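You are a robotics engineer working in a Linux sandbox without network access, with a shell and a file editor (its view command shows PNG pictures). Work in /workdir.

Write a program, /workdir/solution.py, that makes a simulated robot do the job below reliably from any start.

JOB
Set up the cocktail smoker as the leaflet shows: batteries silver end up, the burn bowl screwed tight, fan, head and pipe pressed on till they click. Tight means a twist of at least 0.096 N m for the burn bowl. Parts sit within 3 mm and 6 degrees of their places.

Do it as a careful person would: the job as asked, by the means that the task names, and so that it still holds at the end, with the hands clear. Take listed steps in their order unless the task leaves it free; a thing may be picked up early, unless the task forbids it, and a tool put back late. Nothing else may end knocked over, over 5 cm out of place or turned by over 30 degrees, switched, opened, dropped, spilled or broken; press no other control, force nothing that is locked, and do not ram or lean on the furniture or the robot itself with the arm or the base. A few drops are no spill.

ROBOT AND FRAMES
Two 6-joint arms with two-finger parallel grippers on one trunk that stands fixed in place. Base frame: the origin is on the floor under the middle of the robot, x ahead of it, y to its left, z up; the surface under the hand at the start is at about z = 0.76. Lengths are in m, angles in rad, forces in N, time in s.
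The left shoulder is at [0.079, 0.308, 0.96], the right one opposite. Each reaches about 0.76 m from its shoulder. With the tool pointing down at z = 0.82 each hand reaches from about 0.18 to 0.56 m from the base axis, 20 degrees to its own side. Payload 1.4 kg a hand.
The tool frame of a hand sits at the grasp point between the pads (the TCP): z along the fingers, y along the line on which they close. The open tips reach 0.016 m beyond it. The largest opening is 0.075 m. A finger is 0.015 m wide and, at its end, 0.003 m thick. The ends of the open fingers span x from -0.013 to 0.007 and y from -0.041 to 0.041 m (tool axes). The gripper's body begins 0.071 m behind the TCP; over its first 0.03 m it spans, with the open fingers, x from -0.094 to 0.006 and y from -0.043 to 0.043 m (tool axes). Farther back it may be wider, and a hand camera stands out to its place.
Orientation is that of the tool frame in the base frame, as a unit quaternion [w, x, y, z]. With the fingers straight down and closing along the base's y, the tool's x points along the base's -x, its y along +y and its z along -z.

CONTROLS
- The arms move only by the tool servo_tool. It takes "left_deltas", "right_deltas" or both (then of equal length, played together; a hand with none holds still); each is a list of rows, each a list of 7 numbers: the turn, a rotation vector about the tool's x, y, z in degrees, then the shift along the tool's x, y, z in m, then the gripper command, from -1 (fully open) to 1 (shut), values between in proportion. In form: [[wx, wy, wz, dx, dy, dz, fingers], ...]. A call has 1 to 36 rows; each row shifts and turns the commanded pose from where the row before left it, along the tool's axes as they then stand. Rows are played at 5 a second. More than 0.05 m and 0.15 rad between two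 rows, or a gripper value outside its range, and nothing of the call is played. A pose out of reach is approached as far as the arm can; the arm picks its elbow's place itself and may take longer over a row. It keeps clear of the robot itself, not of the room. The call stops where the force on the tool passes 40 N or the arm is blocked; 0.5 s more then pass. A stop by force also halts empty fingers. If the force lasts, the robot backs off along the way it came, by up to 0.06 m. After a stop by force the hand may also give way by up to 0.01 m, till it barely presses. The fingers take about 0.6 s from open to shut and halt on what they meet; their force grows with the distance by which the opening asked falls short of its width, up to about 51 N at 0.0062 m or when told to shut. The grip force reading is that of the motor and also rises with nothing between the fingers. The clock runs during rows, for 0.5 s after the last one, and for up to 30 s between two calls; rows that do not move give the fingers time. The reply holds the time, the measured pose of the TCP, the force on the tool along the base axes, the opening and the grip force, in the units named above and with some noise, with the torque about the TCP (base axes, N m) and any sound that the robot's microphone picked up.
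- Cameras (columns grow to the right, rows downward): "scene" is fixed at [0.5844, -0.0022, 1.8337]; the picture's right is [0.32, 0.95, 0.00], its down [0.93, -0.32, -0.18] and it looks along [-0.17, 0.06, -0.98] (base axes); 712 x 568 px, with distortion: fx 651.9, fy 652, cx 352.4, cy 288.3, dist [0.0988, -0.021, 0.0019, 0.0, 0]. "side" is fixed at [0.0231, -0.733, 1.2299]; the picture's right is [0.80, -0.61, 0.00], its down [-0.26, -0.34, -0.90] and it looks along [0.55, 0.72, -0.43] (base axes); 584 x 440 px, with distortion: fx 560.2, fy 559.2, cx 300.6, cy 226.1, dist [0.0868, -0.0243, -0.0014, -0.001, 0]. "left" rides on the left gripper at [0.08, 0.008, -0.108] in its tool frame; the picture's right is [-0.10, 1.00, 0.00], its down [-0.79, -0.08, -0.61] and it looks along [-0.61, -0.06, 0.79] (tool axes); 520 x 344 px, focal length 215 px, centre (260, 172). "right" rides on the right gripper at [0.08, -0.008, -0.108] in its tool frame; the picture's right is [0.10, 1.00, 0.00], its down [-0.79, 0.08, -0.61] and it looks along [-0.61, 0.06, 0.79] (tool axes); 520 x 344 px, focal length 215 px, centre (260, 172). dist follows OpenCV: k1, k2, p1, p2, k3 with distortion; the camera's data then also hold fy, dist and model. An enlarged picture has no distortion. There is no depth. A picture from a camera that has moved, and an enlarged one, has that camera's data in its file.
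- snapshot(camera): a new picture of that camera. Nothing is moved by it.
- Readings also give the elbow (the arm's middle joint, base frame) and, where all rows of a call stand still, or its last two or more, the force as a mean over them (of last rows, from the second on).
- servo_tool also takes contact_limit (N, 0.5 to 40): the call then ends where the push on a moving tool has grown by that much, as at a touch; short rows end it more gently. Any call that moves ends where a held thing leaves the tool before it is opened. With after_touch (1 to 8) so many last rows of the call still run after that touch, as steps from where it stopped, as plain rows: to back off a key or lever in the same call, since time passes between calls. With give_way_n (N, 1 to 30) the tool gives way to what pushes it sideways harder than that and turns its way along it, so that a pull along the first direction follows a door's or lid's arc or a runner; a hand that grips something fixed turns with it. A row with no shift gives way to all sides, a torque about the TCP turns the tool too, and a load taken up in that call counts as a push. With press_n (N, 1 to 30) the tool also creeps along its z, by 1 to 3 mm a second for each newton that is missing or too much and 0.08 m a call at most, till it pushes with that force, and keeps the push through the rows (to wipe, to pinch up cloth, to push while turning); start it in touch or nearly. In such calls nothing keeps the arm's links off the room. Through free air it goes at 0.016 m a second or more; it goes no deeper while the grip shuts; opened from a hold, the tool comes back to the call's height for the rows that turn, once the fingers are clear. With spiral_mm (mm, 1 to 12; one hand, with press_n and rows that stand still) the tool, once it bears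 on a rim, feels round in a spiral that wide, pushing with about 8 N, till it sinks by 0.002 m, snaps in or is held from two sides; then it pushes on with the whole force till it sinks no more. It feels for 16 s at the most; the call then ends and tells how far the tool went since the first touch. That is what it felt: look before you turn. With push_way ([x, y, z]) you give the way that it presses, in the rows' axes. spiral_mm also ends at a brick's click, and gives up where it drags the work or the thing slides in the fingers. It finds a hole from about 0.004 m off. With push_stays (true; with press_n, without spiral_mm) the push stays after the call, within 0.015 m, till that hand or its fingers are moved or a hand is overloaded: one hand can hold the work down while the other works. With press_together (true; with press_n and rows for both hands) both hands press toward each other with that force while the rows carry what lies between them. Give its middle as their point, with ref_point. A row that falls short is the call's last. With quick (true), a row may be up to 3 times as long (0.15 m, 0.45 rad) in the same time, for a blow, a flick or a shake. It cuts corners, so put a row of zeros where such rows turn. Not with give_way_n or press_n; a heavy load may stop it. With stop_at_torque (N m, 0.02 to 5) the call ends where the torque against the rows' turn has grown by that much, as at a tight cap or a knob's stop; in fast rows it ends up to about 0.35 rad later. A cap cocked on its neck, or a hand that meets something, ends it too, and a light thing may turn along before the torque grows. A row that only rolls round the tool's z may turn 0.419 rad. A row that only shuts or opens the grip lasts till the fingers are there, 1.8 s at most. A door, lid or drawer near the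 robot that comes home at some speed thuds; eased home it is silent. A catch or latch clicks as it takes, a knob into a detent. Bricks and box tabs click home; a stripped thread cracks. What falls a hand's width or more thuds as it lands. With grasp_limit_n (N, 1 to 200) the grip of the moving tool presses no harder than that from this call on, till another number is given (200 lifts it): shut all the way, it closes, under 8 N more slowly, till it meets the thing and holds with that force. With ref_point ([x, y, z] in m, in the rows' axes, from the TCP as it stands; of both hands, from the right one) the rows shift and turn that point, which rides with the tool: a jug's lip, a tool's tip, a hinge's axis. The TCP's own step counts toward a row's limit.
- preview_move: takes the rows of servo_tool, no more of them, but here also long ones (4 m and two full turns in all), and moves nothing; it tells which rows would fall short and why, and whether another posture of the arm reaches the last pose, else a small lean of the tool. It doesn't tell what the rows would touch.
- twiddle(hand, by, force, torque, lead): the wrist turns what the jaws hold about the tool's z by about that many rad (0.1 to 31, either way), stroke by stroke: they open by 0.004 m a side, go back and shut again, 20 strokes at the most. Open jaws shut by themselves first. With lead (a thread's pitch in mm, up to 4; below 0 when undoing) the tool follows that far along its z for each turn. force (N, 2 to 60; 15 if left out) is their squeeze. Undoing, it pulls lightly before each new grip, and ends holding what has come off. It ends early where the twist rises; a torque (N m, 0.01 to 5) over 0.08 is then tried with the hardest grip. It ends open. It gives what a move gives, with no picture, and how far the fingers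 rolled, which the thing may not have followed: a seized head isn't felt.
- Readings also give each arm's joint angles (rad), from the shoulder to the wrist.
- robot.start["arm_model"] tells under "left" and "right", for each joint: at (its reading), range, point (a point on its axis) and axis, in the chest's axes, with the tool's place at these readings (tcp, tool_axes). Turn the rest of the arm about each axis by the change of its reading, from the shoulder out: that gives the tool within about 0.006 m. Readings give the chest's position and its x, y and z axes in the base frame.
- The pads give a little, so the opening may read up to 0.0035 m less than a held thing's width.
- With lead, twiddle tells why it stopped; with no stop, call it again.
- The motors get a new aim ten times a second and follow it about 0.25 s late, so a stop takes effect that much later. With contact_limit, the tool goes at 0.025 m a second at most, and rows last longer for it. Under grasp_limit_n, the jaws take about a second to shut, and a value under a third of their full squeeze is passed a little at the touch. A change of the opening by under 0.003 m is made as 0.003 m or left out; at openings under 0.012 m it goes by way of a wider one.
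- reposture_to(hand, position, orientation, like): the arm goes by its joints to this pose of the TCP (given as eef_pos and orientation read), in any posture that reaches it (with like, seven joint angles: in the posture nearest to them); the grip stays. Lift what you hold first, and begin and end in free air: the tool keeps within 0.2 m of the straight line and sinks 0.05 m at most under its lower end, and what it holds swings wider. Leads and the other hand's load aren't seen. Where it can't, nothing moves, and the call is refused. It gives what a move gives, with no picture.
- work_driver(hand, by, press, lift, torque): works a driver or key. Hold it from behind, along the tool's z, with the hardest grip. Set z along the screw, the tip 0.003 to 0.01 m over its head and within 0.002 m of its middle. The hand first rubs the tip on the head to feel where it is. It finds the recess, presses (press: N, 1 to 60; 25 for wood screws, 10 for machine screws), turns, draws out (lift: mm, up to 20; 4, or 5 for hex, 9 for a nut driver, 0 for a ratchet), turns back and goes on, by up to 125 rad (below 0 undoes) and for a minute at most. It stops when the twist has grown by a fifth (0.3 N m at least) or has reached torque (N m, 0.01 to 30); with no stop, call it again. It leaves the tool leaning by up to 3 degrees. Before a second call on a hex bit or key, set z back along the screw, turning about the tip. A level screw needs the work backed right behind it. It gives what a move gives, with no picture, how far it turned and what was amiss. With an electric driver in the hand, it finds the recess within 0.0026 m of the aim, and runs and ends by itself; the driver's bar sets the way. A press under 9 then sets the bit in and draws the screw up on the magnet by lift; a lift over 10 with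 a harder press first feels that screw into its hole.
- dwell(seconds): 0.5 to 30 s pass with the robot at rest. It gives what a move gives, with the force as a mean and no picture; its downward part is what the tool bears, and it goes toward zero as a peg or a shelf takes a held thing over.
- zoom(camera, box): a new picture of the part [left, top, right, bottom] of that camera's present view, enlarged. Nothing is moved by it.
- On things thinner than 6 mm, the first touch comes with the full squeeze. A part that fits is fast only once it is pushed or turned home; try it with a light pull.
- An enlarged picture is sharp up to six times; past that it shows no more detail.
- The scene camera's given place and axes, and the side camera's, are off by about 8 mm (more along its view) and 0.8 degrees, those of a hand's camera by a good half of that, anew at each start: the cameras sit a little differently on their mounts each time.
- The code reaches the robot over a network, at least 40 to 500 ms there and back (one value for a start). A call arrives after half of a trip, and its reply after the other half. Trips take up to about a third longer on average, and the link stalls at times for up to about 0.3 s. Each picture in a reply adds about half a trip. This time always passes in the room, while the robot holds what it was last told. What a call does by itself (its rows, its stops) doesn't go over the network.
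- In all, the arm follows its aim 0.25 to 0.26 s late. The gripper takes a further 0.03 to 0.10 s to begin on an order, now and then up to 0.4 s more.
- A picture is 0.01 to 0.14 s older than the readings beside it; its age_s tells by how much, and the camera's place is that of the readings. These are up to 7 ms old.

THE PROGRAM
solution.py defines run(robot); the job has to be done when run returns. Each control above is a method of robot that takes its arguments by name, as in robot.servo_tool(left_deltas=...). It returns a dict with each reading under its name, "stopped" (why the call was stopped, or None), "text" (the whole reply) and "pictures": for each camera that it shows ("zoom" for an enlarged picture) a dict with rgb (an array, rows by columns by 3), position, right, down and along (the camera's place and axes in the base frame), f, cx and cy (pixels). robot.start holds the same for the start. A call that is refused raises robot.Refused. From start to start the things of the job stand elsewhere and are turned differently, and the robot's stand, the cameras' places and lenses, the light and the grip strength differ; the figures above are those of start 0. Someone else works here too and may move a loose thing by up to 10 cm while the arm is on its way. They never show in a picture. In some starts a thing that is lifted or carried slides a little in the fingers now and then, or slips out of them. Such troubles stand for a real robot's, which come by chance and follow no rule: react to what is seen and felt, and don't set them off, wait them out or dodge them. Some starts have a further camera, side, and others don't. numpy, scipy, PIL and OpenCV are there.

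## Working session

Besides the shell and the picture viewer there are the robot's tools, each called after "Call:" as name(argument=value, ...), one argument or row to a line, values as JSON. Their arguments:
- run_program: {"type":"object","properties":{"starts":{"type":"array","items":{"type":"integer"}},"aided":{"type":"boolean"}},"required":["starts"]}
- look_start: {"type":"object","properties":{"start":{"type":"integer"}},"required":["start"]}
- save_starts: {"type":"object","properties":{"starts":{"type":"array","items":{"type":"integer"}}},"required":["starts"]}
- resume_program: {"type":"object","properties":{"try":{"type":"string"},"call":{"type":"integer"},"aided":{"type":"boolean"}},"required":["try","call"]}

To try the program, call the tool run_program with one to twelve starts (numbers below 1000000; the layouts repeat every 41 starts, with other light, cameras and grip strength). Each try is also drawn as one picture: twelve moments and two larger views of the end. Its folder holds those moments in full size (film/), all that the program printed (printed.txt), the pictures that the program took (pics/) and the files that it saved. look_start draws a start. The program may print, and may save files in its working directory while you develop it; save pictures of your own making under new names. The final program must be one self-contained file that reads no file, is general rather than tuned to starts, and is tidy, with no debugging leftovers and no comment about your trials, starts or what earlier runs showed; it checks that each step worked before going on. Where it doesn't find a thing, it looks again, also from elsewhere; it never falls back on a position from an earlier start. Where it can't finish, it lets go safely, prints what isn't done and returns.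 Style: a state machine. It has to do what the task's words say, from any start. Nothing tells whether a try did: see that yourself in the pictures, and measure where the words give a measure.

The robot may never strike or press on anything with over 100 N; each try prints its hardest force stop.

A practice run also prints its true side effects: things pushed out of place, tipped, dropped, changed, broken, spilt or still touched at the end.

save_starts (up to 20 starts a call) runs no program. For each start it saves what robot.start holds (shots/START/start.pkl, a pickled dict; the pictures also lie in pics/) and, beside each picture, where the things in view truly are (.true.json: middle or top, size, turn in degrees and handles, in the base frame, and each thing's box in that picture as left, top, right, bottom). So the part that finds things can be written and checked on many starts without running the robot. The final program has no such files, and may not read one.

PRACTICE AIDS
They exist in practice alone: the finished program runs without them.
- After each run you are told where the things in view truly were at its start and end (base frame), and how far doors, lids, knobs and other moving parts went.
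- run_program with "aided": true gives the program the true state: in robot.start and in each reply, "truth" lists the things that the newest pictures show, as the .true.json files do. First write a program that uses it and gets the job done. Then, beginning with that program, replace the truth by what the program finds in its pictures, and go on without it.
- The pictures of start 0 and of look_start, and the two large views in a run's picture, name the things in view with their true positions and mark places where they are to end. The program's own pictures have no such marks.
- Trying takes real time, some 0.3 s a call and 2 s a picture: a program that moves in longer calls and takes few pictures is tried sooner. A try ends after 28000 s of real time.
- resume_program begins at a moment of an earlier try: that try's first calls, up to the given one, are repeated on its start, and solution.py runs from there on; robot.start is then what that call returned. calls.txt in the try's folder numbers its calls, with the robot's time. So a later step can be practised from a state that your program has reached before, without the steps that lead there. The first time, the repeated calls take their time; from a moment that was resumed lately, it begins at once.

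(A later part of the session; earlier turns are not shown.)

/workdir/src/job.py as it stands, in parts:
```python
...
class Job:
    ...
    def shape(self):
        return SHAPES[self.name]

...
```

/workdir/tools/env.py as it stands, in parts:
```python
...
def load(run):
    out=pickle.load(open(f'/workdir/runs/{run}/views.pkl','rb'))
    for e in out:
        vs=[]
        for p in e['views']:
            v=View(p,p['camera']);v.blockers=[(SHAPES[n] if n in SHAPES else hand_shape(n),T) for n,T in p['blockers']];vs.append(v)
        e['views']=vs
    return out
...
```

View /workdir/runs/049_start102/film.png

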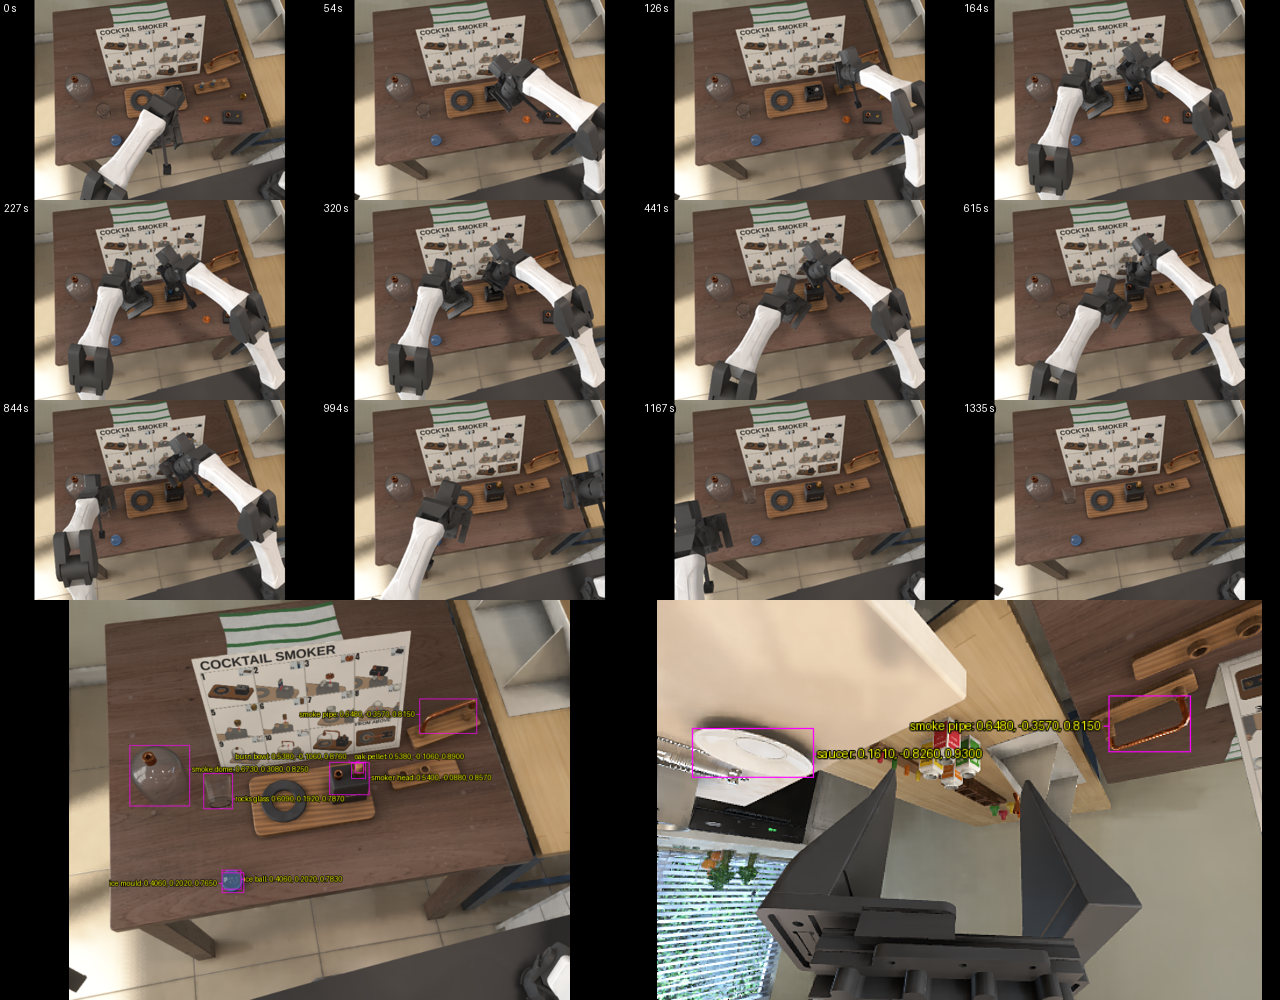

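```bash
cd /workdir && cat src/sight.py
```

```text
# ---------------------------------------------------------------- seeing

Search = namedtuple("Search", "span step grain least shunned last", defaults=((), None))
SEARCHES = {"rack": Search(360, 8, 4, 0.55), "first battery": Search(1, 1, 1.2, 0.55),
            "second battery": Search(1, 1, 1.2, 0.55), "pellet": Search(1, 1, 1.2, 0.6), "stand": Search(360, 8, 4, 0.5),
            "pipe": Search(360, 5, 2, 0.55), "head": Search(360, 12, 3, 0.55), "fan": Search(36, 12, 1.5, 0.6),
            "bowl": Search(1, 1, 1.5, 0.55), "mould": Search(1, 1, 2, 0.6), "ice": Search(1, 1, 1.5, 0.55),
            "dome": Search(1, 1, 3, 0.53), "glass": Search(1, 1, 2, 0.42)}
TURNS = {"fan": (-9, 0, 9, 18), "head": (-8, -4, 0, 4, 8), "pipe": (-6, -3, 0, 3, 6), "stand": (-6, -3, 0, 3, 6)}
LOOKOUTS = ((0.33, 0.3, 1.05, 0.4), (0.33, 0.14, 1.02, 0.2), (0.44, 0.36, 1.0, 0.5), (0.27, 0.32, 1.0, 0.1))
BOARD_VIEWS = ((10, 0, 0.16, 0.17), (25, 30, 0.12, 0.15), (20, -40, 0.12, 0.16), (30, 0, 0.08, 0.14),
               (0, 0, 0.22, 0.14), (5, 25, 0.2, 0.2), (35, -20, 0.1, 0.19))


def upright(T):
    return T[2, 2] > 0.7


class Sight:
    """Takes pictures, finds the things in them, and calibrates the arms."""

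    def __init__(self, link, room):
        self.link, self.room = link, room
        self.scene, self.landmark = Eye(link, "scene"), SHAPES["board"]
        self.sightings, self.fingers, self.boards = [], {}, {}

    def overview(self, eye, count):
        """A camera's whole view, put together from count by count enlarged parts."""
        boxes = [np.r_[np.maximum(eye.frame * at / count - 4, 0), np.minimum(eye.frame * (at + 1) / count + 4, eye.frame)]
                 for at in corners(range(count), range(count))]
        return View(mosaic([eye.picture(box) for box in boxes]), eye.camera)

    def look(self, eye, points=None, margin=0.0):
        """A view from a camera, enlarged on the points if there are any."""
        box = None
        if points is not None:
            c = apply(inv(eye.camera), points)
            depth = np.maximum(c[:, 2:], 0.03)
            pixels, pad = eye.centre + eye.f * c[:, :2] / depth, eye.f * margin / depth.min()
            low, high = np.clip([pixels.min(0) - pad, pixels.max(0) + pad], 0, eye.frame)
            half = eye.frame / 2 * np.clip(((high - low) / eye.frame).max(), 1 / 6, 1)
            middle = np.clip((low + high) / 2, half, eye.frame - half)
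            box = np.r_[middle - half, middle + half]
        view = View(eye.picture(box), eye.camera)
        view.blockers = list(self.room.bodies().values())
        return view

    def prospect(self, arm, T, *hands):
        """The view, without a picture, that a hand would have at the tool pose T, past these other hands."""
        view = View({"rgb": np.zeros((*arm.frame[::-1], 0)), "f": arm.f, "cx": arm.centre[0], "cy": arm.centre[1]},
                    T @ arm.mount)
        view.blockers = [*self.room.standing().values(), *hands]
        return view

    def overviews(self, first):
        """Views of the table, one after another: from the scene camera, then from the hands, first one first."""
        arms = sorted(self.room.arms.values(), key=lambda arm: arm is not first)
        for arm in arms:
            self.room.park(arm)
        yield self.overview(self.scene, 3)
        for lookout, arm in product(LOOKOUTS, arms):
            if not arm.load:
                arm.opening = OPEN
                self.room.hover(arm, *lookout)
                yield self.overview(arm, 3)

    def spot(self, view, shape, search):
        """Best fit of a shape that stands on the table or on a ledge, clear of the other things and the shunned places.

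        A fit counts for less the more of it is hidden. A thing that has been held may lean, and is sooner
        believed to be near where it was let go.
        """
        reach = np.clip((view.eye[2] - TABLE) * (0.09 if search.span > 1 else 0.055), 0.03, 0.1)
        spots = corners(np.arange(0.26 + reach, 0.82, 2 * reach), np.arange(-0.55 + reach, 0.58, 2 * reach), [TABLE])
        spots = spots[view.inside(view.project(spots), -0.1 * view.size.max())]
        poses = [pose(rz(a), p) for a in np.radians(np.arange(0, search.span, search.step)) for p in spots]
        view.blockers = others = list(self.room.bodies().values())
        feet = [T[:2, 3] for name, T in self.room.places.items() if name in PARTS]

        def grounded(T):
            T = moved(T, (view.eye - T[:3, 3]) * (self.room.ground(shape, T[:3, 3], view.eye) - TABLE) / (view.eye[2] - TABLE))
            free = (all(np.linalg.norm(T[:2, 3] - place[:2]) > max(0.7 * shape.box[1, 0], 0.02) for place in search.shunned)
                    and all(np.linalg.norm(T[:2, 3] - foot) > 0.016 for foot in feet)
                    and self.room.clearance(apply(T, shape.points), others) > -0.015
                    and self.room.clearance(apply(T, [shape.middle]), others) > 0)
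            return T if free and view.share(shape, T) > 0.4 else None

        def weighed(T, lean):
            fit = refine([view], shape, T, spread((lean, lean, 6), (6, 6, 2)), 0.006, rounds=4)
            share = view.share(shape, fit.pose)
            margin = fit.support * (share > 0.4) - 0.3 * (1 - share) ** 2 - 0.08 * (lean > 1) - search.least
            far = 0 if search.last is None else np.linalg.norm((fit.pose - search.last)[:2, 3])
            return fit._replace(support=search.least + margin / (1 + (far / 0.3) ** 2))

        found = sweep(view, shape, poses, 1.45 * reach, search.grain * MM, best=8, grounded=grounded)
        return best_fit([weighed(T, lean) for T in found for lean in ([0.3] if search.last is None else [0.3, 5])])

    def register(self, view):
        """Puts a view's camera right by the board, and places the board if it is missing. Tells whether it is seen."""
        places, search = self.room.places, Search(360, 6, 5, 0.55)
        known = places.pop("board", None)
        B = self.spot(view, self.landmark, search).pose
        starts = [moved(B, (view.eye - B[:3, 3]) * part) for part in np.linspace(-0.045, 0.045, 7)]
        fit = best_fit([refine([view], self.landmark, T, spread(1, 15), 0.004, rounds=4) for T in starts])
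        if fit.support > search.least:
            known = on_ground(fit.pose, TABLE) if known is None else known
            view.camera = known @ inv(fit.pose) @ view.camera
        if known is not None:
            places["board"] = known
        return fit.support > search.least

    def survey(self, view, layouts, margin, **hints):
        """Places the things of whichever layout fits a view from above best, if by more than the margin so far.

        Gives the margin by which their best fit has passed.
        """
        name, places = next(iter(layouts[0])), self.room.places
        found = {member: places.pop(member) for member in layouts[0] if member in places}
        view = view.matte() if name == "pipe" else view
        for layout in layouts:
            search = SEARCHES[name]._replace(**hints)
            if abs(layout[name][2, 2]) < 0.7 and search.span < 360:
                search = search._replace(span=360, step=12, least=0.6)
            shape = Shape.joined([(SHAPES[member], at) for member, at in layout.items()])
            fit = self.spot(view, shape, search)
            if fit.support - search.least > margin:
                T = on_ground(fit.pose, self.room.ground(shape, fit.pose[:3, 3], view.eye))
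                found, margin = {member: T @ at for member, at in layout.items()}, fit.support - search.least
        places.update(found)
        return margin

    def vantage(self, arm, target, tilt, swing, back, up):
        """Tool pose that lies back from and above the target, or None if the arm can't be there."""
        heading = bearing(arm.hand, target) + np.radians(swing) * np.array([0.6, 1])
        T = pose(tool_axes(heading[1], np.radians(tilt)), target + up * UP - back * rz(heading[0])[:, 0])
        free = arm.slack(ik(arm.hand, T)) > 0.12 and self.room.gauge(arm, OPEN)(T) > 0.035
        return T if free else None

    def post(self, arm, worker, tools, staying):
        """The tool pose from which a hand best sees the board and the load of the working hand at its tool poses.

        Poses near the present one are worth so much more as staying says. None if there is no room anywhere.
        """
        shape, hand = SHAPES[worker.load], hand_shape(round(OPEN))
        target = apply(np.mean(tools, 0) @ worker.hold, shape.middle)
        across = unit(target - (tools[-1] @ worker.mount)[:3, 3])

        def worth(T):
            views = [self.prospect(arm, T, (hand, T), (hand_shape(round(worker.width)), tool)) for tool in tools]
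            seen = sum(view.share(shape, tool @ worker.hold) for view, tool in zip(views, tools))
            ray = target - views[0].eye
            return (seen + views[-1].share(self.landmark, self.room.places["board"])
                    + np.linalg.norm(np.cross(across, unit(ray))) - 2 * np.linalg.norm(ray)
                    + staying * (gap(arm.tool, T)[0] < 0.001 + 0.05 * (staying < 0)))

        specs = product((25, 45), -SIDE[arm.hand] * np.array([-15, 0, 15, 30, 45]), (0.19, 0.24, 0.29), (0.07, 0.13))
        posts = [T for T in (arm.tool, *(self.vantage(arm, target, *spec) for spec in specs)) if T is not None
                 and self.room.clearance(apply(T, hand_skin(round(OPEN))), [(hand, tool) for tool in tools]) > 0.025]
        return max(posts, key=worth, default=None)

    def fit_board(self, arm, reach):
        """Fit of the board, within reach of its known place, as this hand's camera sees it."""
        shape, B = self.landmark, self.room.places["board"]
        views = [self.look(arm)]
        rolls = np.radians(np.arange(-9, 10, 3)) if reach > 0.02 else [0.0]
        axis = unit(B[:3, 3] - views[0].eye)
        found = sweep(views[0], shape, [turned(B, rot(axis * a), B[:3, 3]) for a in rolls], reach, 2 * MM)
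        B = best_fit([refine(views, shape, T, spread(4, 10), 0.008, rounds=4) for T in found] or
                     [Fit(B, None, 0, 0, 0)]).pose
        for xs, height in (((45, 120), 85), ((-115, -10), 25)):
            views.append(self.look(arm, apply(B, corners(xs, (-35, 35), (15, height)) * MM), 0.005))
        return refine(views, shape, B, spread(4, 10), 0.004)

    def locate(self, views, name, guesses, reach, slack, rests=False):
        """Fit of a thing that is within reach of one of the guessed poses, the first by preference.

        It may lean off that pose by about slack degrees. If it rests on something, it is about as high as guessed.
        A single view is searched at several depths.
        """
        shape, cov, fits = SHAPES[name], spread((slack, slack, 5), 4), []
        for T in guesses:
            middle, poses = apply(T, shape.middle), [T @ pose(rz(a)) for a in np.radians(TURNS.get(name, [0]))]
            if rests and not upright(T):
                poses += [turned(T, rz(a), middle) for a in (-0.12, -0.06, 0.06, 0.12)]
            rays = [way * unit(views[0].eye - middle) for way in (1, -1) if len(views) == 1]
            poses += [moved(S, 0.8 * reach * ray * [1, 1, not rests]) for S, ray in product(poses, rays)]
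            starts = [S for view in views
                      for S in sweep(view, shape, poses, reach, 0.8 * MM, 2 + len(rays), copy if rests else None)]
            fit = best_fit([refine(views, shape, S, cov, 0.002, rounds=4) for S in (T, *starts)])
            starts = [moved(fit.pose, 0.005 * ray) for ray in rays]
            fits.append(best_fit([fit] + [refine(views, shape, S, cov, 0.002, rounds=4) for S in starts]))
        most = max(fit.count for fit in fits) or 1
        return max(fits, key=lambda fit: fit.support * np.cbrt(fit.count / most) + 0.04 * (fit is fits[0]))

    def board_for(self, arm):
        """Where this hand's camera has the board, or None if it sees too little of it."""
        known = self.boards.get(arm)
        if known is None or max(gap(known[0], arm.camera)) > 0.0005:
            fits = (self.fit_board(arm, reach) for reach in (0.012, 0.11))
            sound = (fit.pose for fit in fits if fit.support > 0.5 and np.sqrt(np.diag(fit.cov)[3:]).max() < MM)
            self.boards[arm] = arm.camera, next(sound, None)
        return self.boards[arm][1]

    def views_of(self, name, T, reach):
        """Close views of a thing near the pose T on the board, each camera put right by what it sees of the board."""
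        views = []
        for arm in self.room.arms.values():
            if self.board_for(arm) is not None:
                change = self.room.places["board"] @ inv(self.board_for(arm))
                views.append(self.look(arm, apply(inv(change) @ T, SHAPES[name].points), reach))
                views[-1].camera = change @ arm.camera
        return views

    def fit_fingers(self, arm, views):
        """Finds the camera's mount from views of the fingers, taken at the present opening."""
        shape, prior = finger_shape(arm.width), inv(arm.given_mount)
        for view in views:
            view.camera, view.blockers = np.eye(4), []
        cov = adjoint(arm.given_mount) @ spread(0.6, (4, 4, 8)) @ adjoint(arm.given_mount).T
        poses = [moved(prior, depth * unit(prior[:3, 3])) for depth in np.linspace(-0.028, 0.028, 15)]
        starts = [T for view in views for T in sweep(view, shape, poses, 0.018, 0.8 * MM)]
        fit = best_fit([refine(views, shape, T, cov, 0.003, prior, 4) for T in starts])
        if fit.support > 0.45:
            self.fingers[arm.hand] = fit.pose, fit.cov + spread(0.1, 0.2)
        else:
            self.fingers[arm.hand] = prior, cov
        return fit

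    def calibrate(self, arm):
        """Views the board from several sides to find the arm's joint offsets. Tells whether enough views fitted."""
        finger_views, count = [], 0
        arm.opening = 44.0
        for spec in BOARD_VIEWS:
            T = self.vantage(arm, apply(self.room.places["board"], [-0.03 * SIDE[arm.hand], 0, 0.03]), *spec)
            if count == 5 or T is None:
                continue
            self.room.travel(arm, T, 0.04)
            fit = self.fit_board(arm, 0.07 if count == 0 else 0.035 if count == 1 else 0.015)
            finger_views.append(self.look(arm, apply(arm.tool, finger_shape(arm.width).points), 0.003))
            if fit.support > 0.6:
                count += 1
                self.sightings.append((arm, arm.joints - arm.offsets, inv(fit.pose) @ arm.camera))
                self.solve()
        self.fit_fingers(arm, finger_views)
        self.solve()
        return count >= 3

    def calibrate_scene(self):
        view = self.look(self.scene, apply(self.room.places["board"], self.landmark.points), 0.06)
        self.register(view)
        self.scene.mount = view.camera

    def solve(self):
        """Joint offsets, camera mounts and board pose that explain all sightings of the board."""
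        arms = list(self.room.arms.values())
        board = self.room.places["board"]
        priors = [self.fingers.get(arm.hand, (inv(arm.given_mount), spread(0.6, 4))) for arm in arms]
        weights = [np.linalg.cholesky(np.linalg.inv(cov)).T for _, cov in priors]

        def unpack(x):
            mounts = [inv(tool @ twist(m)) for (tool, _), m in zip(priors, x[15:].reshape(2, 6))]
            return board @ pose(rz(x[0]), [x[1], x[2], 0]), x[3:15].reshape(2, 6), mounts

        def misses(x):
            B, offsets, mounts = unpack(x)
            out = [x[:3] / [0.015, 0.015, 0.015], x[3:15] / 0.08, weights[0] @ x[15:21], weights[1] @ x[21:]]
            for arm, q, camera in self.sightings:
                k = arms.index(arm)
                miss = untwist(inv(fk(arm.hand, q + offsets[k]) @ mounts[k]) @ B @ camera)
                out += [np.degrees(miss[:3]) / 0.2, miss[3:] / (0.7 * MM)]
            return np.concatenate(out)

        B, offsets, mounts = unpack(least_squares(misses, np.zeros(27), loss="soft_l1", f_scale=2, x_scale=0.01).x)
        for arm, offset, mount in zip(arms, offsets, mounts):
            arm.offsets, arm.mount = offset, mount
        change = B @ inv(board)
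        self.room.places.update({name: change @ T for name, T in self.room.places.items()})
```

```bash
cd /workdir && cat src/match.py; sed -n '/^def glass/,$p' src/things.py | head -200
```

```text
# ---------------------------------------------------------------- fitting edge models to pictures

Trace = namedtuple("Trace", "pixels normals slopes tints scale")
Fit = namedtuple("Fit", "pose cov support count misfit")


def camera_pose(picture):
    u, _, vt = np.linalg.svd(np.c_[picture["right"], picture["down"], picture["along"]])
    return pose(u @ vt, picture["position"])


class View:
    """A picture without distortion, the pose of its camera, and the shapes known to block it."""

    def __init__(self, picture, camera):
        self.rgb = picture["rgb"].astype(np.float32)
        self.f, self.centre = picture["f"], np.array([picture["cx"], picture["cy"]]) - 0.5
        self.size = np.array(self.rgb.shape[1::-1])
        self.camera, self.blockers, self.maps = camera, [], {}

    @property
    def eye(self):
        return self.camera[:3, 3]

    def matte(self):
        """The same view with all brightness evened out, in which a glossy thing shows by its colour."""
        view, level = copy(self), np.log(self.rgb + 25)
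        view.rgb, view.maps = 110 * np.exp(2 * (level - level.mean(2, keepdims=True))) - 25, {}
        return view

    def project(self, points):
        c = apply(inv(self.camera), points)
        return self.centre + self.f * c[..., :2] / np.maximum(c[..., 2:], 1e-3)

    def ray(self, pixel):
        return unit(self.camera[:3, :3] @ [*(pixel - self.centre) / self.f, 1])

    def inside(self, pixels, border=2):
        return ((pixels >= border) & (pixels <= self.size - 1 - border)).all(-1)

    def colours(self, pixels):
        flat = np.asarray(pixels, np.float32).reshape(len(pixels), -1, 2)
        got = cv2.remap(self.rgb, flat, None, cv2.INTER_LINEAR, borderMode=cv2.BORDER_REPLICATE)
        return got.reshape(*np.shape(pixels)[:-1], 3)

    def trace(self, shape, T, border=2, blocked=True):
        """Pixels and picture normals of the shape's visible edges, and how a twist of T shifts them."""
        points, normals, shows, tints = shape.outline(apply(inv(T), self.eye))
        C = inv(self.camera) @ T
        c = apply(C, points)
        pixels = self.centre + self.f * c[:, :2] / np.maximum(c[:, 2:], 1e-3)
        shows &= (c[:, 2] > 0.02) & self.inside(pixels, border)
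        for blocker, B in self.blockers if blocked else ():
            if blocker not in shape.members:
                shows[shows] = ~blocker.hides(apply(inv(B), self.eye), apply(inv(B) @ T, points[shows]), 0.3 * MM)
        points, normals, scale = points[shows], normals[shows], self.f / c[shows, 2]
        across = (normals @ C[:3, :3].T)[:, :2]
        slopes = np.c_[np.cross(points, normals), normals] * (scale / np.linalg.norm(across, axis=1))[:, None]
        return Trace(pixels[shows], unit(across), slopes, tints[shows], scale)

    def share(self, shape, T):
        """How much of the shape's outline is in the picture and not blocked."""
        return len(self.trace(shape, T).pixels) / (1 + len(self.trace(shape, T, -1000, blocked=False).pixels))

    def edges_near(self, trace, reach):
        """For each traced point, the offsets along its normal of the four best colour steps, and their weights."""
        steps = np.arange(-reach - 3, reach + 4)
        along = np.c_[-trace.normals[:, 1], trace.normals[:, 0]]
        line = trace.pixels[:, None] + steps[:, None] * trace.normals[:, None]
        colour = np.mean([self.colours(line + k * along[:, None]) for k in (-2, -1, 0, 1, 2)], 0)
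        slope = ndimage.gaussian_filter1d(colour, 1.0, 1, order=1)
        contrast = slope / (ndimage.gaussian_filter1d(colour, 2.0, 1) + 25)
        size, weight = np.linalg.norm(slope, axis=2), np.linalg.norm(contrast, axis=2)
        weight = weight ** 2 / (weight ** 2 + 0.04 ** 2) * (0.5 + 0.5 * weight / (weight + 0.15))
        weight *= np.where(dots(contrast, trace.tints[:, None]) > 0, 0.15, 1.0)
        a, b, c = size[:, 2:-4], size[:, 3:-3], size[:, 4:-2]
        weight = np.where((b > a) & (b >= c) & self.inside(line[:, 3:-3]), weight[:, 3:-3], 0)
        offset = steps[3:-3] + np.clip(0.5 * (a - c) / np.minimum(a - 2 * b + c, -1e-6), -0.5, 0.5)
        best = np.argsort(-weight, 1)[:, :4]
        return np.take_along_axis(offset, best, 1), np.take_along_axis(weight, best, 1)

    def responses(self, tint, shrink):
        """How well each place of the shrunk picture suits an edge of this tint, for each of 16 directions."""
        if (tint, shrink) not in self.maps:
            small = cv2.resize(self.rgb, None, fx=1 / shrink, fy=1 / shrink, interpolation=cv2.INTER_AREA)
            small = np.log(cv2.GaussianBlur(small, (0, 0), 0.7) + 25)
            gx, gy = (cv2.Sobel(small, cv2.CV_32F, *d) / 8 for d in ((1, 0), (0, 1)))
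            if any(tint):
                gx, gy = (-(g @ np.float32(unit(tint)))[..., None] for g in (gx, gy))
            total = (gx ** 2 + gy ** 2).sum(2)
            strength, maps = np.sqrt(total) / (np.sqrt(total) + 0.04), []
            for a in np.arange(16) * np.pi / 8:
                g = np.float32(np.cos(a)) * gx + np.float32(np.sin(a)) * gy
                power = ((np.maximum(g, 0) if any(tint) else g) ** 2).sum(2)
                fit = cv2.dilate((power / (total + 1e-9)) ** 3 * strength, np.ones((3, 3), np.uint8))
                maps.append(np.uint8(255 * cv2.GaussianBlur(fit, (0, 0), 1.0)))
            self.maps[tint, shrink] = np.array(maps)
        return self.maps[tint, shrink]


def sweep(view, shape, poses, reach, grain, best=4, grounded=None):
    """The best few distinct poses among those given, each slid by up to reach across the picture in steps of grain.

    They swing round the camera; or, given a function that sets a pose on its ground or refuses it, they slide level.
    """
    found, level = [], grounded is not None
    if not poses:
        return found
    scale = view.f / max(np.median([apply(inv(view.camera), T[:3, 3])[2] for T in poses]), 0.05)
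    shrink = max(int(round(grain * scale)), 1)
    n = int(reach * scale / shrink) + 1
    for T in poses:
        trace = view.trace(shape, T, -n * shrink, blocked=len(poses) < 30)
        if len(trace.pixels) < 12:
            continue
        cells = np.round((trace.pixels + 0.5) / shrink - 0.5).astype(int)
        bins = np.round(np.arctan2(trace.normals[:, 1], trace.normals[:, 0]) * 8 / np.pi).astype(int) % 16
        score = np.zeros((2 * n + 1, 2 * n + 1), np.int32)
        for (u, v), b, tint in zip(cells.tolist(), bins, trace.tints.tolist()):
            top, left = max(n - v, 0), max(n - u, 0)
            part = view.responses(tuple(tint), shrink)[b, v - n + top:max(v + n + 1, 0), u - n + left:max(u + n + 1, 0)]
            score[top:top + part.shape[0], left:left + part.shape[1]] += part
        middle = apply(T, shape.middle)
        pixel = view.project(middle) if level else trace.pixels.mean(0)
        for _ in range(2):
            v, u = np.unravel_index(score.argmax(), score.shape)
            ray = view.ray(pixel + shrink * np.array([u - n, v - n]))
            if not level:
                found.append((score[v, u] / len(bins), turned(T, rot(np.cross(view.ray(pixel), ray)), view.eye)))
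            elif ray[2] < -0.05:
                found.append((score[v, u] / len(bins), moved(T, view.eye + ray * (middle - view.eye)[2] / ray[2] - middle)))
            score[max(v - 4, 0):v + 5, max(u - 4, 0):u + 5] = 0
    tried, kept = [], []
    for _, T in sorted(found, key=lambda x: -x[0]):
        if len(kept) < best and all(gap(T, K)[0] > 3 * grain or gap(T, K)[1] > 0.2 for K in tried):
            S = grounded(T) if level else T
            if S is not None:
                tried.append(T)
                kept.append(S)
    return kept


def refine(views, shape, T, cov, reach, prior=None, rounds=3):
    """Pulls the pose T onto the edges in the views, within reach, under a prior pose of covariance cov."""
    prior, stiffness = T if prior is None else prior, np.linalg.inv(cov)
    for k in range(rounds):
        found = []
        for view in views:
            trace = view.trace(shape, T)
            if len(trace.pixels):
                span = max(reach * np.median(trace.scale) / 2 ** k, 3.0)
                offset, weight = view.edges_near(trace, int(min(span * 1.3, 45)) + 1)
                found.append((trace.slopes, offset, weight, np.full((len(offset), 1), span / 2)))
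        if sum(len(f[0]) for f in found) < 12:
            return Fit(T, cov, 0.0, 0, 0.0)
        slopes, offsets, weights, widths = map(np.concatenate, zip(*found))
        drift, x = untwist(inv(prior) @ T), np.zeros(6)
        for step in range(12):
            width = np.maximum(widths * 0.85 ** step, 0.8)
            likely = weights * np.exp(-0.5 * ((offsets - (slopes @ x)[:, None]) / width) ** 2)
            share = likely / (likely.sum(1, keepdims=True) + 0.08) / (2 * width) ** 2
            info = slopes.T @ (slopes * share.sum(1, keepdims=True))
            x = np.linalg.solve(info + stiffness, slopes.T @ (share * offsets).sum(1) - stiffness @ drift)
        T = T @ twist(x)
    support = (np.minimum(weights * 2, 1) * np.exp(-0.5 * ((offsets - (slopes @ x)[:, None]) / 1.2) ** 2)).max(1)
    drift = untwist(inv(prior) @ T)
    return Fit(T, np.linalg.inv(info + stiffness), support.mean(), len(support), np.sqrt(drift @ stiffness @ drift))


def best_fit(fits):
    return max(fits, key=lambda fit: fit.support, default=Fit(np.eye(4), np.eye(6), 0.0, 0, 0.0))


def mosaic(tiles):
    """One picture from enlarged parts of the same camera's view."""
    f = np.mean([tile["f"] for tile in tiles])
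    spans = np.array([[(np.array(corner) - [t["cx"], t["cy"]]) * f / t["f"] for corner in ((0, 0), t["rgb"].shape[1::-1])]
                      for t in tiles])
    centre = -spans[:, 0].min(0)
    size = tuple(int(v) for v in spans[:, 1].max(0) + centre)
    rgb = np.zeros((size[1], size[0], 3), np.uint8)
    for tile, span in zip(tiles, spans):
        k = f / tile["f"]
        warp = np.c_[k * np.eye(2), span[0] + centre + (k - 1) / 2]
        cv2.warpAffine(tile["rgb"], warp, size, rgb, cv2.INTER_LINEAR, cv2.BORDER_TRANSPARENT)
    return {"rgb": rgb, "f": f, "cx": centre[0], "cy": centre[1]}
def glass_shape():
    s = Shape()
    s.rim(circle(29.1, 48), (0, 0, 64), (0, 90), "any", SHADE)
    s.rim(circle(27, 48), (0, 0, 64), (180, 90), "any", SHADE)
    s.lathe(0, np.linspace(25.6, 28.9, 16), np.linspace(3, 61, 16), slope=-0.058)
    s.rim(circle(25.4, 30), (0, 0, 0), (-4, -90), "outline")
    s.solid(np.vstack([circle(25.4, 16)[0], circle(29.1, 16)[0] + 64 * UP]), clear=True)
    return s


def ice_shape():
    s = Shape()
    s.ball(20 * UP, 20, 48)
    return s


def mould_shape():
    s = Shape()
    s.rim(circle(22, 40), (0, 0, 9.8), (0, 90), "outline", BLUE)
    s.rim(circle(22, 40), (0, 0, 9.8), (0, 90), "both")
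    s.rim(circle(22, 40), (0, 0, 0), (0, -90), "outline", BLUE)
    s.lathe(0, 22, np.linspace(1, 9, 4), BLUE)
    s.prism(circle(22, 20)[0], (0, 0), 0, 9.8)
    return s


def dome_shape():
    s = Shape()
    a = np.linspace(0.08, 1.25, 12)
    r, z = 54.8 * np.cos(a), 65.5 + 47 * np.sin(a)
    s.lathe(0, 54.8, np.linspace(3, 65, 14))
    s.lathe(0, r, z, slope=np.arctan2(54.8 * np.sin(a), 47 * np.cos(a)))
    s.rim(circle(54.8, 40), (0, 0, 0), (0, -90), "outline")
    s.boss(0, 12, 110, 130, WARM)
    s.rim(circle(7.2, 20), (0, 0, 130), (135, 90), "any")
    s.solid(np.vstack([circle(55, 16)[0]] + [circle(u, 16)[0] + v * UP for u, v in zip(r[::3], z[::3])]), clear=True)
    return s


def leaflet_shape():
    """Only its bulk, in the board's axes: it stands behind the board like a tent."""
    s = Shape()
    s.solid(np.vstack([corners((-222, 224), (92, 250), [0]), corners((-222, 224), (155, 190), [295])]))
    return s


def fixtures_shape():
    """Bulk of the robot's base plate and of what stands to the right of the table, in the base frame."""
    s = Shape()
    for block in (((-200, 190), (-480, 480), (0, 855)), ((-500, 350), (-900, -470), (0, 930)),
                  ((350, 1200), (-900, -540), (0, 930)), ((580, 1200), (-900, -480), (0, 1060))):
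        s.solid(corners(*block), clear=True)
    return s


def finger_shape(width):
    """The outlines of both fingers as the hand's own camera sees them, in tool axes."""
    s = Shape()
    outer = np.array([[6, 1.61, 14.8], [6.45, 6.22, -12.75], [6.9, 8.6, -19.6], [7.45, 17.9, -42.6]])
    inner = np.array([[-8.1, 0, 14.8], [-17.5, 0, 4.7], [-29, 0, -12.6], [-59.2, 2.8, -42.6]])
    for side in (1, -1):
        for line, out in ((outer, side), (inner, -side)):
            line = (line + [0, width / 2, 0]) * [1, side, 1]
            for a, b in zip(line, line[1:]):
                s.wire(np.linspace(a, b, 10)[1:-1], b - a, [0, out, 0])
        s.wire(corners([4.5], side * (width / 2 + np.array([0.4, 0.8, 1.2])), [15.8]), [0, 1, 0], [0.5, 0, 1])
        s.solid(corners((-25, 7), side * (width / 2 + np.array([0, 10])), (-25, 16)), clear=True)
    return s


def hand_blocks(width):
    """Corners of the blocks that make up a gripper opened to width: fingers, body, motor, camera and its stalk."""
    sections = [corners((back, 6.5), (0, thick), [z]) for z, back, thick in
                ((16, -6, 2), (5, -17, 3.5), (-13, -29, 6.3), (-43, -59, 18), (-66, -90, 30))]
    blocks = [(np.stack([a, b], 1).reshape(8, 3) + [0, width / 2, 0]) * [1, side, 1]
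              for side in (1, -1) for a, b in zip(sections, sections[1:])]
    return blocks + [corners((-94, 8), (-48, 48), (-66, -104)), corners((-90, -8), (-38, 38), (-104, -205)),
                     corners((76, 106), (-24, 24), (-102, -136)), corners((-10, 80), (-12, 12), (-112, -132))]


@lru_cache(None)
def hand_shape(width):
    s = Shape()
    for block in hand_blocks(width):
        s.solid(block)
    return s


def lying(radius, length, taper=0.0):
    return shift(0, 0, radius) @ pose(ry(np.pi / 2 - taper)) @ shift(0, 0, -length / 2)


def capsized(height, lean=0.0):
    return shift(0, 0, height) @ pose(ry(np.pi - lean))


def sideways(height, middle):
    return [shift(0, middle * way, height) @ pose(rx(way * np.pi / 2)) for way in (1, -1)]


UPRIGHT = np.eye(4)
SHAPES = {"board": Shape.joined([(board_shape(), UPRIGHT), (works_shape(), UPRIGHT)]), "rack": rack_shape(),
          "stand": stand_shape(), "first battery": battery_shape(), "second battery": battery_shape(),
          "pellet": pellet_shape(), "fan": fan_shape(), "head": head_shape(), "bowl": bowl_shape(), "pipe": pipe_shape(),
          "glass": glass_shape(), "ice": ice_shape(), "mould": mould_shape(), "dome": dome_shape(),
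          "leaflet": leaflet_shape(), "fixtures": fixtures_shape()}
HEADED_BOARD = Shape.joined([(SHAPES["board"], UPRIGHT), (SHAPES["head"], shift(UNIT_X, 0, UNIT_TOP))])
HOLDERS = {"rack": {"first battery": shift(-52, 0, RACK_TOP), "second battery": shift(0, 0, RACK_TOP),
                    "pellet": shift(52, 0, RACK_TOP)},
           "stand": {"pipe": shift(0, 0, RACK_TOP + 1.3)}, "mould": {"ice": shift(0, 0, 3)}}
TUMBLED = {"first battery": [lying(7.1, 50)], "second battery": [lying(7.1, 50)], "pellet": [lying(7.55, 30)],
           "fan": [capsized(13.8), lying(16, 13)], "bowl": [capsized(26.1), lying(13.25, 26, 0.29), lying(13.45, 26)],
           "head": [capsized(41, 0.17), *sideways(27, 20)], "glass": [lying(27.2, 64, 0.058)], "pipe": sideways(TUBE, 40)}
LEDGES = (("head", 0, 38, 27, LID), ("board", UNIT_X, 38, 27, UNIT_TOP), ("board", 0, 135, 72, DECK),
          ("rack", 0, 79, 26, RACK_TOP), ("stand", 0, 86, 28, RACK_TOP))    # level tops: middle, half sides and height
```

```bash
cd /workdir && cat tmp/s1.py; cat tools/ckload.py; cat src/plan.py
```

```text
exec(open('/workdir/tools/env.py').read())
from multiprocessing import Pool
CASES=[('045_start61','first battery',(554,-103),(3,4)),('045_start61','second battery',(545,-116),(8,10)),('045_start61','fan',(489,-120),(13,14)),
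('045_start61','head',(517,-83),(23,24)),('045_start63','head',(466,-196),(11,12)),('045_start62','head',(526,-50),(36,37,39)),('045_start63','glass',(562,66),(20,21,22,23,24,25)),
('045_start61','glass',(535,199),(32,33)),('045_start61','dome',(529,115),(36,37,38)),('045_start62','dome',(500,266),(46,47,48)),('045_start62','first battery',(568,-23),(3,6,7)),('045_start62','fan',(497,-60),(31,32,33)),
('045_start63','first battery',(542,-180),(3,4)),('045_start63','second battery',(523,-271),(5,6)),('045_start63','fan',(523,-182),(7,8,9))]
def one(c):
    run,name,last,idx=c;out=[];ims=[]
    O=[e for e in load(run) if e['tag'].startswith('overview')]
    for i in idx:
        v=O[i]['views'][0];room=Room({});room.places=dict(O[i]['places']);room.places.pop(name,None)
        S=Sight.__new__(Sight);S.room=room;res=[];spot=S.spot
        def sp(*a):
            f=spot(*a);res.append('%.2f(%.0f)'%(f.support,np.degrees(np.arccos(min(f.pose[2,2],1)))));return f
        S.spot=sp
        m=S.survey(v,[{name:r} for r in (UPRIGHT,*TUMBLED.get(name,()))],0,last=shift(*last,800))
        P=room.places.get(name)
        out.append('%s %s %d %s %s margin %.2f %s'%(run[-2:],name,i,O[i]['tag'][9:],' '.join(res),m,'' if P is None else (P[:3,3]*1e3).round()))
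        if P is not None:
            im=draw(v,[(SHAPES[name],P,(255,0,255))],[0],190);cv2.putText(im,'%s/%d'%(run[-2:],i),(3,14),0,.5,(255,255,0),1);ims.append(im)
    return out,ims
cv2.setNumThreads(1)
with Pool(os.cpu_count()) as p: R=p.map(one,CASES,1)
for o,_ in R: print(*o,sep='\n')
mont([i for _,m in R for i in m],'tmp/a.png',8)
exec(open('/workdir/tools/env.py').read())
class Fake:
    class Refused(Exception): pass
def ckload(run,call):
    c=pickle.load(open(f'/workdir/runs/{run}/ck_{call}.pkl','rb'))
    for p in c['start']['pictures'].values(): p['rgb']=np.zeros(p['rgb'],np.uint8)
    r=Fake();r.start=c['start'];j=Job(r);j.link.readings=c['readings']
    def un(x):
        if isinstance(x,tuple) and len(x) and isinstance(x[0],str):
            if x[0]=='@cnt': return Counter({State[k]:v for k,v in x[1].items()})
            if x[0]=='@arm': return j.arms[x[1]]
            if x[0]=='@nt': return globals()[x[1]](*[un(v) for v in x[2]])
        return x
    for h,a in j.arms.items(): a.__dict__.update(c['arms'][h])
    j.places.update(c['places']);j.sight.scene.mount=c['scene']
    j.__dict__.update({k:un(v) for k,v in c['job'].items() if k!='clicked'})
    if 'head' not in j.todo: j.sight.landmark=HEADED_BOARD
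    return j
def put(j,arm,q,width=None):
    T=fk(arm.hand,q-arm.offsets);x,y,z,w=Rotation.from_matrix(T[:3,:3]).as_quat()
    j.link.readings[arm.hand+'_eef_pos']=T[:3,3];j.link.readings[arm.hand+'_orientation']=[w,x,y,z]
    if width is not None: j.link.readings[arm.hand+'_grip_width']=width*MM;arm.opening=width
def fmt(x): return '[%.1f %.1f %.1f | %.1f %.1f %.1f]'%(*np.degrees(x[:3]),*(x[3:]*1e3))
def ht(T): return '-' if T is None else '(%.0f %.0f)'%(np.degrees(np.arctan2(T[1,2],T[0,2])),np.degrees(np.arccos(-T[2,2])))
def segs(hand,q):
    T,p,_=chain(hand,q)
    return dict(upper=(p[1],p[2]),fore=(p[2],p[3]),wrist=(p[3],p[4]),motor=(p[4],apply(T,[-.044,0,-.08])),cam=(apply(T,[.09,0,-.12]),apply(T,[0,0,-.12])),fing=(apply(T,[-.044,0,-.08]),T[:3,3]))
def sdist(a,b):
    A=np.linspace(*a,15);B=np.linspace(*b,15);return np.linalg.norm(A[:,None]-B,axis=2).min()
def near(a,qa,b,qb,n=3):
    A,B=segs(a,qa),segs(b,qb)
    return ' '.join('%d %s-%s'%x for x in sorted((round(sdist(A[i],B[k])*1e3),i,k) for i in A for k in B if not(i==k=='fing'))[:n])
def parkq(a):
    spot=np.array([.2,.44*SIDE[a.hand],1.08]);return ik(a.hand,pose(tool_axes(bearing(a.hand,spot),.55),spot))


# ---------------------------------------------------------------- grips

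@dataclass(frozen=True)
class Part:
    """How a part is held and where it goes; lengths in millimetres, forces in newtons."""
    base: str           # what it goes on
    seat: tuple         # where its foot is let go, in the axes of the base
    sink: float         # how far it goes down once it has met the base
    width: float        # between the pads
    tips: float         # height of the fingertips over its foot
    push: float = 0     # the most that it is pressed with while it is held
    slant: float = 0    # how much of that push goes along its x as well, so that it doesn't tip
    crown: tuple = ()   # where the fingertips can press on it
    clicks: bool = False
    keyed: bool = False
    axis: float = 0     # where it is gripped along its x
    spare: float = 0    # how far from its foot it is picked up if it has tumbled
    squeeze: float = 35
    over: float = 22    # how high over the entry it is carried in
    fall: float = 0     # how far it sinks once it is let go
    play: float = 2.5   # how far aside it may end
    seek: float = 0.5   # how far aside it is tried if it keeps meeting the entry's edge


PARTS = {
    "first battery": Part("board", (CELL_X, CELL_Y, 43.7), 32.7, 14.2, 36, 28, crown=(0, 0, 50), spare=14),
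    "second battery": Part("board", (CELL_X, -CELL_Y, 43.7), 32.7, 14.2, 36, 28, crown=(0, 0, 50), spare=14),
    "fan": Part("board", (MOTOR_X, 0, 82), 9.5, 32, 2, 28, crown=(0, 0, 13.8), clicks=True, spare=6, squeeze=45),
    "head": Part("board", (UNIT_X, 0, UNIT_TOP), 6, 18, 31.5, 24, crown=(-2, 0, LID), clicks=True, keyed=True,
                 axis=SOCKET_X, squeeze=60),
    "bowl": Part("head", (STUD_X, 0, LID), 8.8, 26.9, 12, spare=17),
    "pellet": Part("bowl", (0, 0, 12), 14, 15.1, 18, 4, crown=(0, 0, 29.7), spare=9, squeeze=20),
    "glass": Part("board", (RING_X, 0, DECK), 6.5, 57, 42, spare=42, squeeze=20),
    "ice": Part("glass", (0, 0, 48.5), 0, 40, 11, squeeze=15, over=28, fall=39, play=8),
    "dome": Part("board", (RING_X, 0, DECK), 6.5, 24, 113.5, squeeze=45, over=75),
    "pipe": Part("head", (SOCKET_X - LEG_X, 0, LID + 0.5), 17.5, 9.9, 0, 32, 0.37, (41, 0, BAR_Z + TUBE), clicks=True,
                 keyed=True, squeeze=60, seek=1.4),
}
Plan = namedtuple("Plan", "cost arm pick put taker meeting grip", defaults=(np.inf, *[None] * 6))
HEADINGS = np.radians(np.arange(0, 360, 10))


def span(name, G):
    """How wide a part is between the pads in the grip G; a tumbled head is held by its body rather than its socket."""
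    return (np.abs(G[1:3, 1]) * [54, LID]).max() if name == "head" and G[0, 3] > 0 else PARTS[name].width


def side_grip(point, R):
    """Tool pose with the axes R and a pad on each side of the upright through a point, the fingertips reaching down to it."""
    return pose(R, point - R[2] @ [8.5, 0, 8] * MM * UP - R @ PAD)


def bar_grip(along, lean, heading, tilt):
    """Tool pose, in the pipe's axes, across its bar: tilted along it and leaning about it.

    The pads have to keep off the bends, or their squeeze rolls the pipe into line with the fingers.
    """
    return pose(rx(lean) @ tool_axes(heading, tilt), np.array([along, 0, BAR_Z]) * MM) @ shift(8, 0, -5)


def fitting_grips(name):
    """Rows of grips, in the part's axes, that can put it in place, and what each row costs.

    The grips of one row differ only by a turn of a round part about its axis.
    """
    part = PARTS[name]
    if name == "pipe":
        specs = corners((-27, 0, 27), np.radians(np.arange(-100, 101, 10)), (0, np.pi), np.radians(np.arange(-30, 46, 15)))
        along, lean, _, tilt = specs.T
        costs = 4 * np.abs(lean) + 10 * np.maximum(np.abs(lean) - 1.1, 0) + 6 * np.abs(tilt) + (27 - along) / 6
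        return np.array([[bar_grip(*spec)] for spec in specs]), costs
    tilts, point = np.radians(np.arange(0, 66, 5)), np.array([part.axis, 0, part.tips]) * MM
    grips = np.array([[side_grip(point, tool_axes(heading, tilt)) for heading in HEADINGS] for tilt in tilts])
    return (grips.reshape(-1, 1, 4, 4), np.repeat(5 * tilts, len(HEADINGS))) if part.keyed else (grips, 5 * tilts)


def rescue_grips(name, P):
    """Grips, in the part's axes, that take it up from the tumbled pose P, and what each costs."""
    spots, specs = [((0, 0, PARTS[name].spare), P[:3, 2])], []
    if name == "pipe":
        spots = [((x, 0, BAR_Z), P[:3, 0]) for x in (-27, 0, 27)] + [((x, 0, 46), P[:3, 2]) for x in (LEG_X, -LEG_X)]
    if name == "head":
        spots = [([30, 0, LID / 2] + P[2, :3] * [0, 21, 9], P[:3, 0])]
    for spot, axis in spots:
        point = apply(P, np.array(spot) * MM)
        point[2] = max(point[2] - 0.009, apply(P, SHAPES[name].points)[:, 2].min() + MM)
        headings = HEADINGS if abs(axis[2]) > 0.7 else np.arctan2(axis[1], axis[0]) + np.array([0, np.pi])
        specs += product([point], headings, np.radians(np.arange(-20, 51, 5)))
    grips = np.array([side_grip(point, tool_axes(heading, tilt)) for point, heading, tilt in specs])
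    return inv(P) @ grips, np.array([3 * abs(tilt) for _, _, tilt in specs])


def backed(T, by):
    """The tool pose drawn back upward, the pads staying in their planes."""
    return moved(T, by * unit(UP - T[2, 1] * T[:3, 1]))


def strain(arm, tools, lift=0.0, gauge=None):
    """How ill each of the tool poses suits the arm, given that it has to come down to them from lift above."""
    q = ik(arm.hand, tools)
    slack, above = arm.slack(q), arm.slack(ik(arm.hand, moved(tools, lift * UP)))
    cost = 12 * np.maximum(0.5 - slack, 0) + 12 * np.maximum(0.3 - above, 0)
    cost += 0.3 * q[..., 5] ** 2 + 2 * (q[..., 4] - np.pi / 2) ** 2
    cost[np.minimum(slack, above) < 0.08] = np.inf
    if gauge:
        room = np.array([min(gauge(backed(T, by)) for by in (0, 0.015)) for T in tools[cost < np.inf]])
        cramped = np.maximum(0.008 - room, 0) / 0.003 + (room < 0.001) * (15 - room / MM)
        cost[cost < np.inf] += np.where(room > -0.01, cramped, np.inf)
    return cost


class Planner:
    """Chooses the arms and the grips that take a part from where it is to its goal."""

    def __init__(self, room, name, goal, failed):
        self.room, self.name, self.part, self.failed = room, name, PARTS[name], failed
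        self.place, (self.grips, self.costs) = room.bodies()[name][1], fitting_grips(name)
        self.puts = {}
        for arm in room.arms.values():
            gauge = room.gauge(arm, self.part.width + 5, [*SIDE, name, *["glass"] * (name == "ice")])
            costs = strain(arm, goal @ self.grips, (self.part.sink + self.part.over) * MM, gauge)
            if name == "pipe":
                rolled = [turned(goal, rot(goal[:3, 0] * a), apply(goal, BAR_Z * MM * UP)) for a in (-0.12, 0.12)]
                costs = (costs + np.minimum(np.max([strain(arm, P @ self.grips, 0.02) for P in rolled], 0), 20)) / 2
                costs[self.grips[..., 0, 3] < 0.014] = np.inf
            self.puts[arm] = self.costs + costs.min(1), goal @ self.grips[range(len(costs)), costs.argmin(1)]

    def picking(self, arm, grips):
        """What it costs to pick the part up by each grip; those like one that has failed cost more."""
        tools, width = self.place @ grips, span(self.name, grips.reshape(-1, 4, 4)[0])
        costs = strain(arm, tools, 0.05, self.room.gauge(arm, min(width + 14, OPEN), SIDE))
        for T in self.failed:
            costs += 3 * (np.abs((tools - T) * [1, 1, 1, 10]).max((-2, -1)) < 0.3)
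        return costs

    def direct(self, arm):
        picks, (puts, tools) = self.picking(arm, self.grips), self.puts[arm]
        row = (picks.min(1) + puts).argmin()
        return Plan(picks[row].min() + puts[row], arm, self.place @ self.grips[row, picks[row].argmin()], tools[row])

    def lifts(self, arm):
        """The grips by which this arm might pick the part up without having to put it in place, and their costs."""
        grips, costs = (self.grips[:, 0], self.costs / 8) if upright(self.place) else rescue_grips(self.name, self.place)
        return grips, costs + self.picking(arm, grips)

    def shifted(self, arm):
        """The part is only picked up, to be put down where it can be gripped better."""
        grips, costs = self.lifts(arm)
        return Plan(costs.min() + 40, arm, self.place @ grips[costs.argmin()])

    def apart(self, *grips):
        """How far two hands are from each other while they hold the part by these grips; their bodies need twice the room."""
        rooms = []
        for one, other in permutations(grips):
            points, hand = hand_skin(round(span(self.name, one) + 14)), hand_shape(round(span(self.name, other) + 14))
            rooms += [self.room.clearance(apply(one, some), [(hand, other)]) / times
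                      for some, times in ((points, 1), (points[points[:, 2] < -0.06], 2))]
        return min(rooms)

    def relayed(self, giver, taker, puts, tools):
        """One hand picks the part up and passes it to the other, which turns it farther than one wrist can."""
        firsts, picks = ([inv(giver.hold)], np.zeros(1)) if giver.load else self.lifts(giver)
        chosen = [k for k in picks.argsort()[:60] if picks[k] < picks.min() + 15]
        rows = [(row, G) for row in puts.argsort() if puts[row] < puts.min() + 20 for G in self.grips[row, ::3]][:60]
        if not chosen or not rows:
            return Plan()
        turns = corners(*map(np.radians, (range(0, 360, 15), range(0, 121, 30), range(0, 360, 30))), (-0.06, 0, 0.06))
        middle = pose(p=-SHAPES[self.name].middle)
        meetings = np.array([pose(rz(a) @ ry(b) @ rz(c), [0.33, y, 0.96]) @ middle for a, b, c, y in turns])
        gives = np.array([picks[k] + strain(giver, meetings @ firsts[k]) + turns[:, 1] for k in chosen])
        takes = np.array([puts[row] + np.maximum(*[strain(taker, meetings @ G @ shift(0, 0, z), 0.02) for z in (0, -60)])
                          for row, G in rows])
        totals = np.array([(give + takes).min(1) for give in gives])
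        best = Plan()
        for a, b in zip(*np.unravel_index(totals.argsort(None), totals.shape)):
            if totals[a, b] >= best.cost:
                break
            first, (row, second) = firsts[chosen[a]], rows[b]
            room = self.apart(first, second)
            cost = totals[a, b] + max(0.02 - room, 0) / 0.003
            if room > 0.004 and cost < best.cost:
                best = Plan(cost, giver, self.place @ first, tools[row], taker, meetings[(gives[a] + takes[b]).argmin()], second)
        return best

    def swapped(self, giver, taker):
        """The free hand takes the part from the other: to put it in place, or else to hand it back in a better grip."""
        held, wanted = inv(giver.hold), self.grips[self.puts[giver][0].argmin(), 0]
        free = [self.apart(G, held) > 0.01 and self.apart(G, wanted) > 0.01 for G in self.grips[:, 0]]
        choices = self.puts[taker], (np.where(free, 15 + self.costs / 8, np.inf), [None] * len(free))
        return min((self.relayed(giver, taker, *choice) for choice in choices), key=lambda plan: plan.cost)

    def best(self):
        arms = self.room.arms.values()
        plans = [self.direct(arm) for arm in arms] if upright(self.place) or self.name == "glass" else []
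        if not upright(self.place) or self.name == "pipe":
            plans += [self.relayed(giver, taker, *self.puts[taker]) for giver, taker in permutations(arms)]
            plans += [self.shifted(arm) for arm in arms]
        return min(plans, key=lambda plan: plan.cost)
```

```bash
cd /workdir && python - <<'E'
import pickle,numpy as np,cv2
V=pickle.load(open('runs/049_start102/views.pkl','rb'))
idx=[i for i,v in enumerate(V) if v['tag']=='overview scene'];print(idx)
a,b=[V[i]['views'][0]['rgb'].astype(np.float32) for i in idx[1:3]]
print(a.shape,b.shape,a.mean((0,1)),b.mean((0,1)))
r=110*((b+25)/(a+25))**2-25
im=np.hstack([b,r]).clip(0,255).astype(np.uint8)
im=cv2.resize(im,None,fx=1800/im.shape[1],fy=1800/im.shape[1],interpolation=cv2.INTER_AREA)
cv2.imwrite('tmp/a.png',im[...,::-1])
E
```

```text
[0, 1, 46, 52, 58, 66, 73, 82, 89, 96]
(1662, 2082, 3) (1662, 2082, 3) [127.20835  110.30523   95.673355] [127.76492  110.697525  95.94913 ]
```

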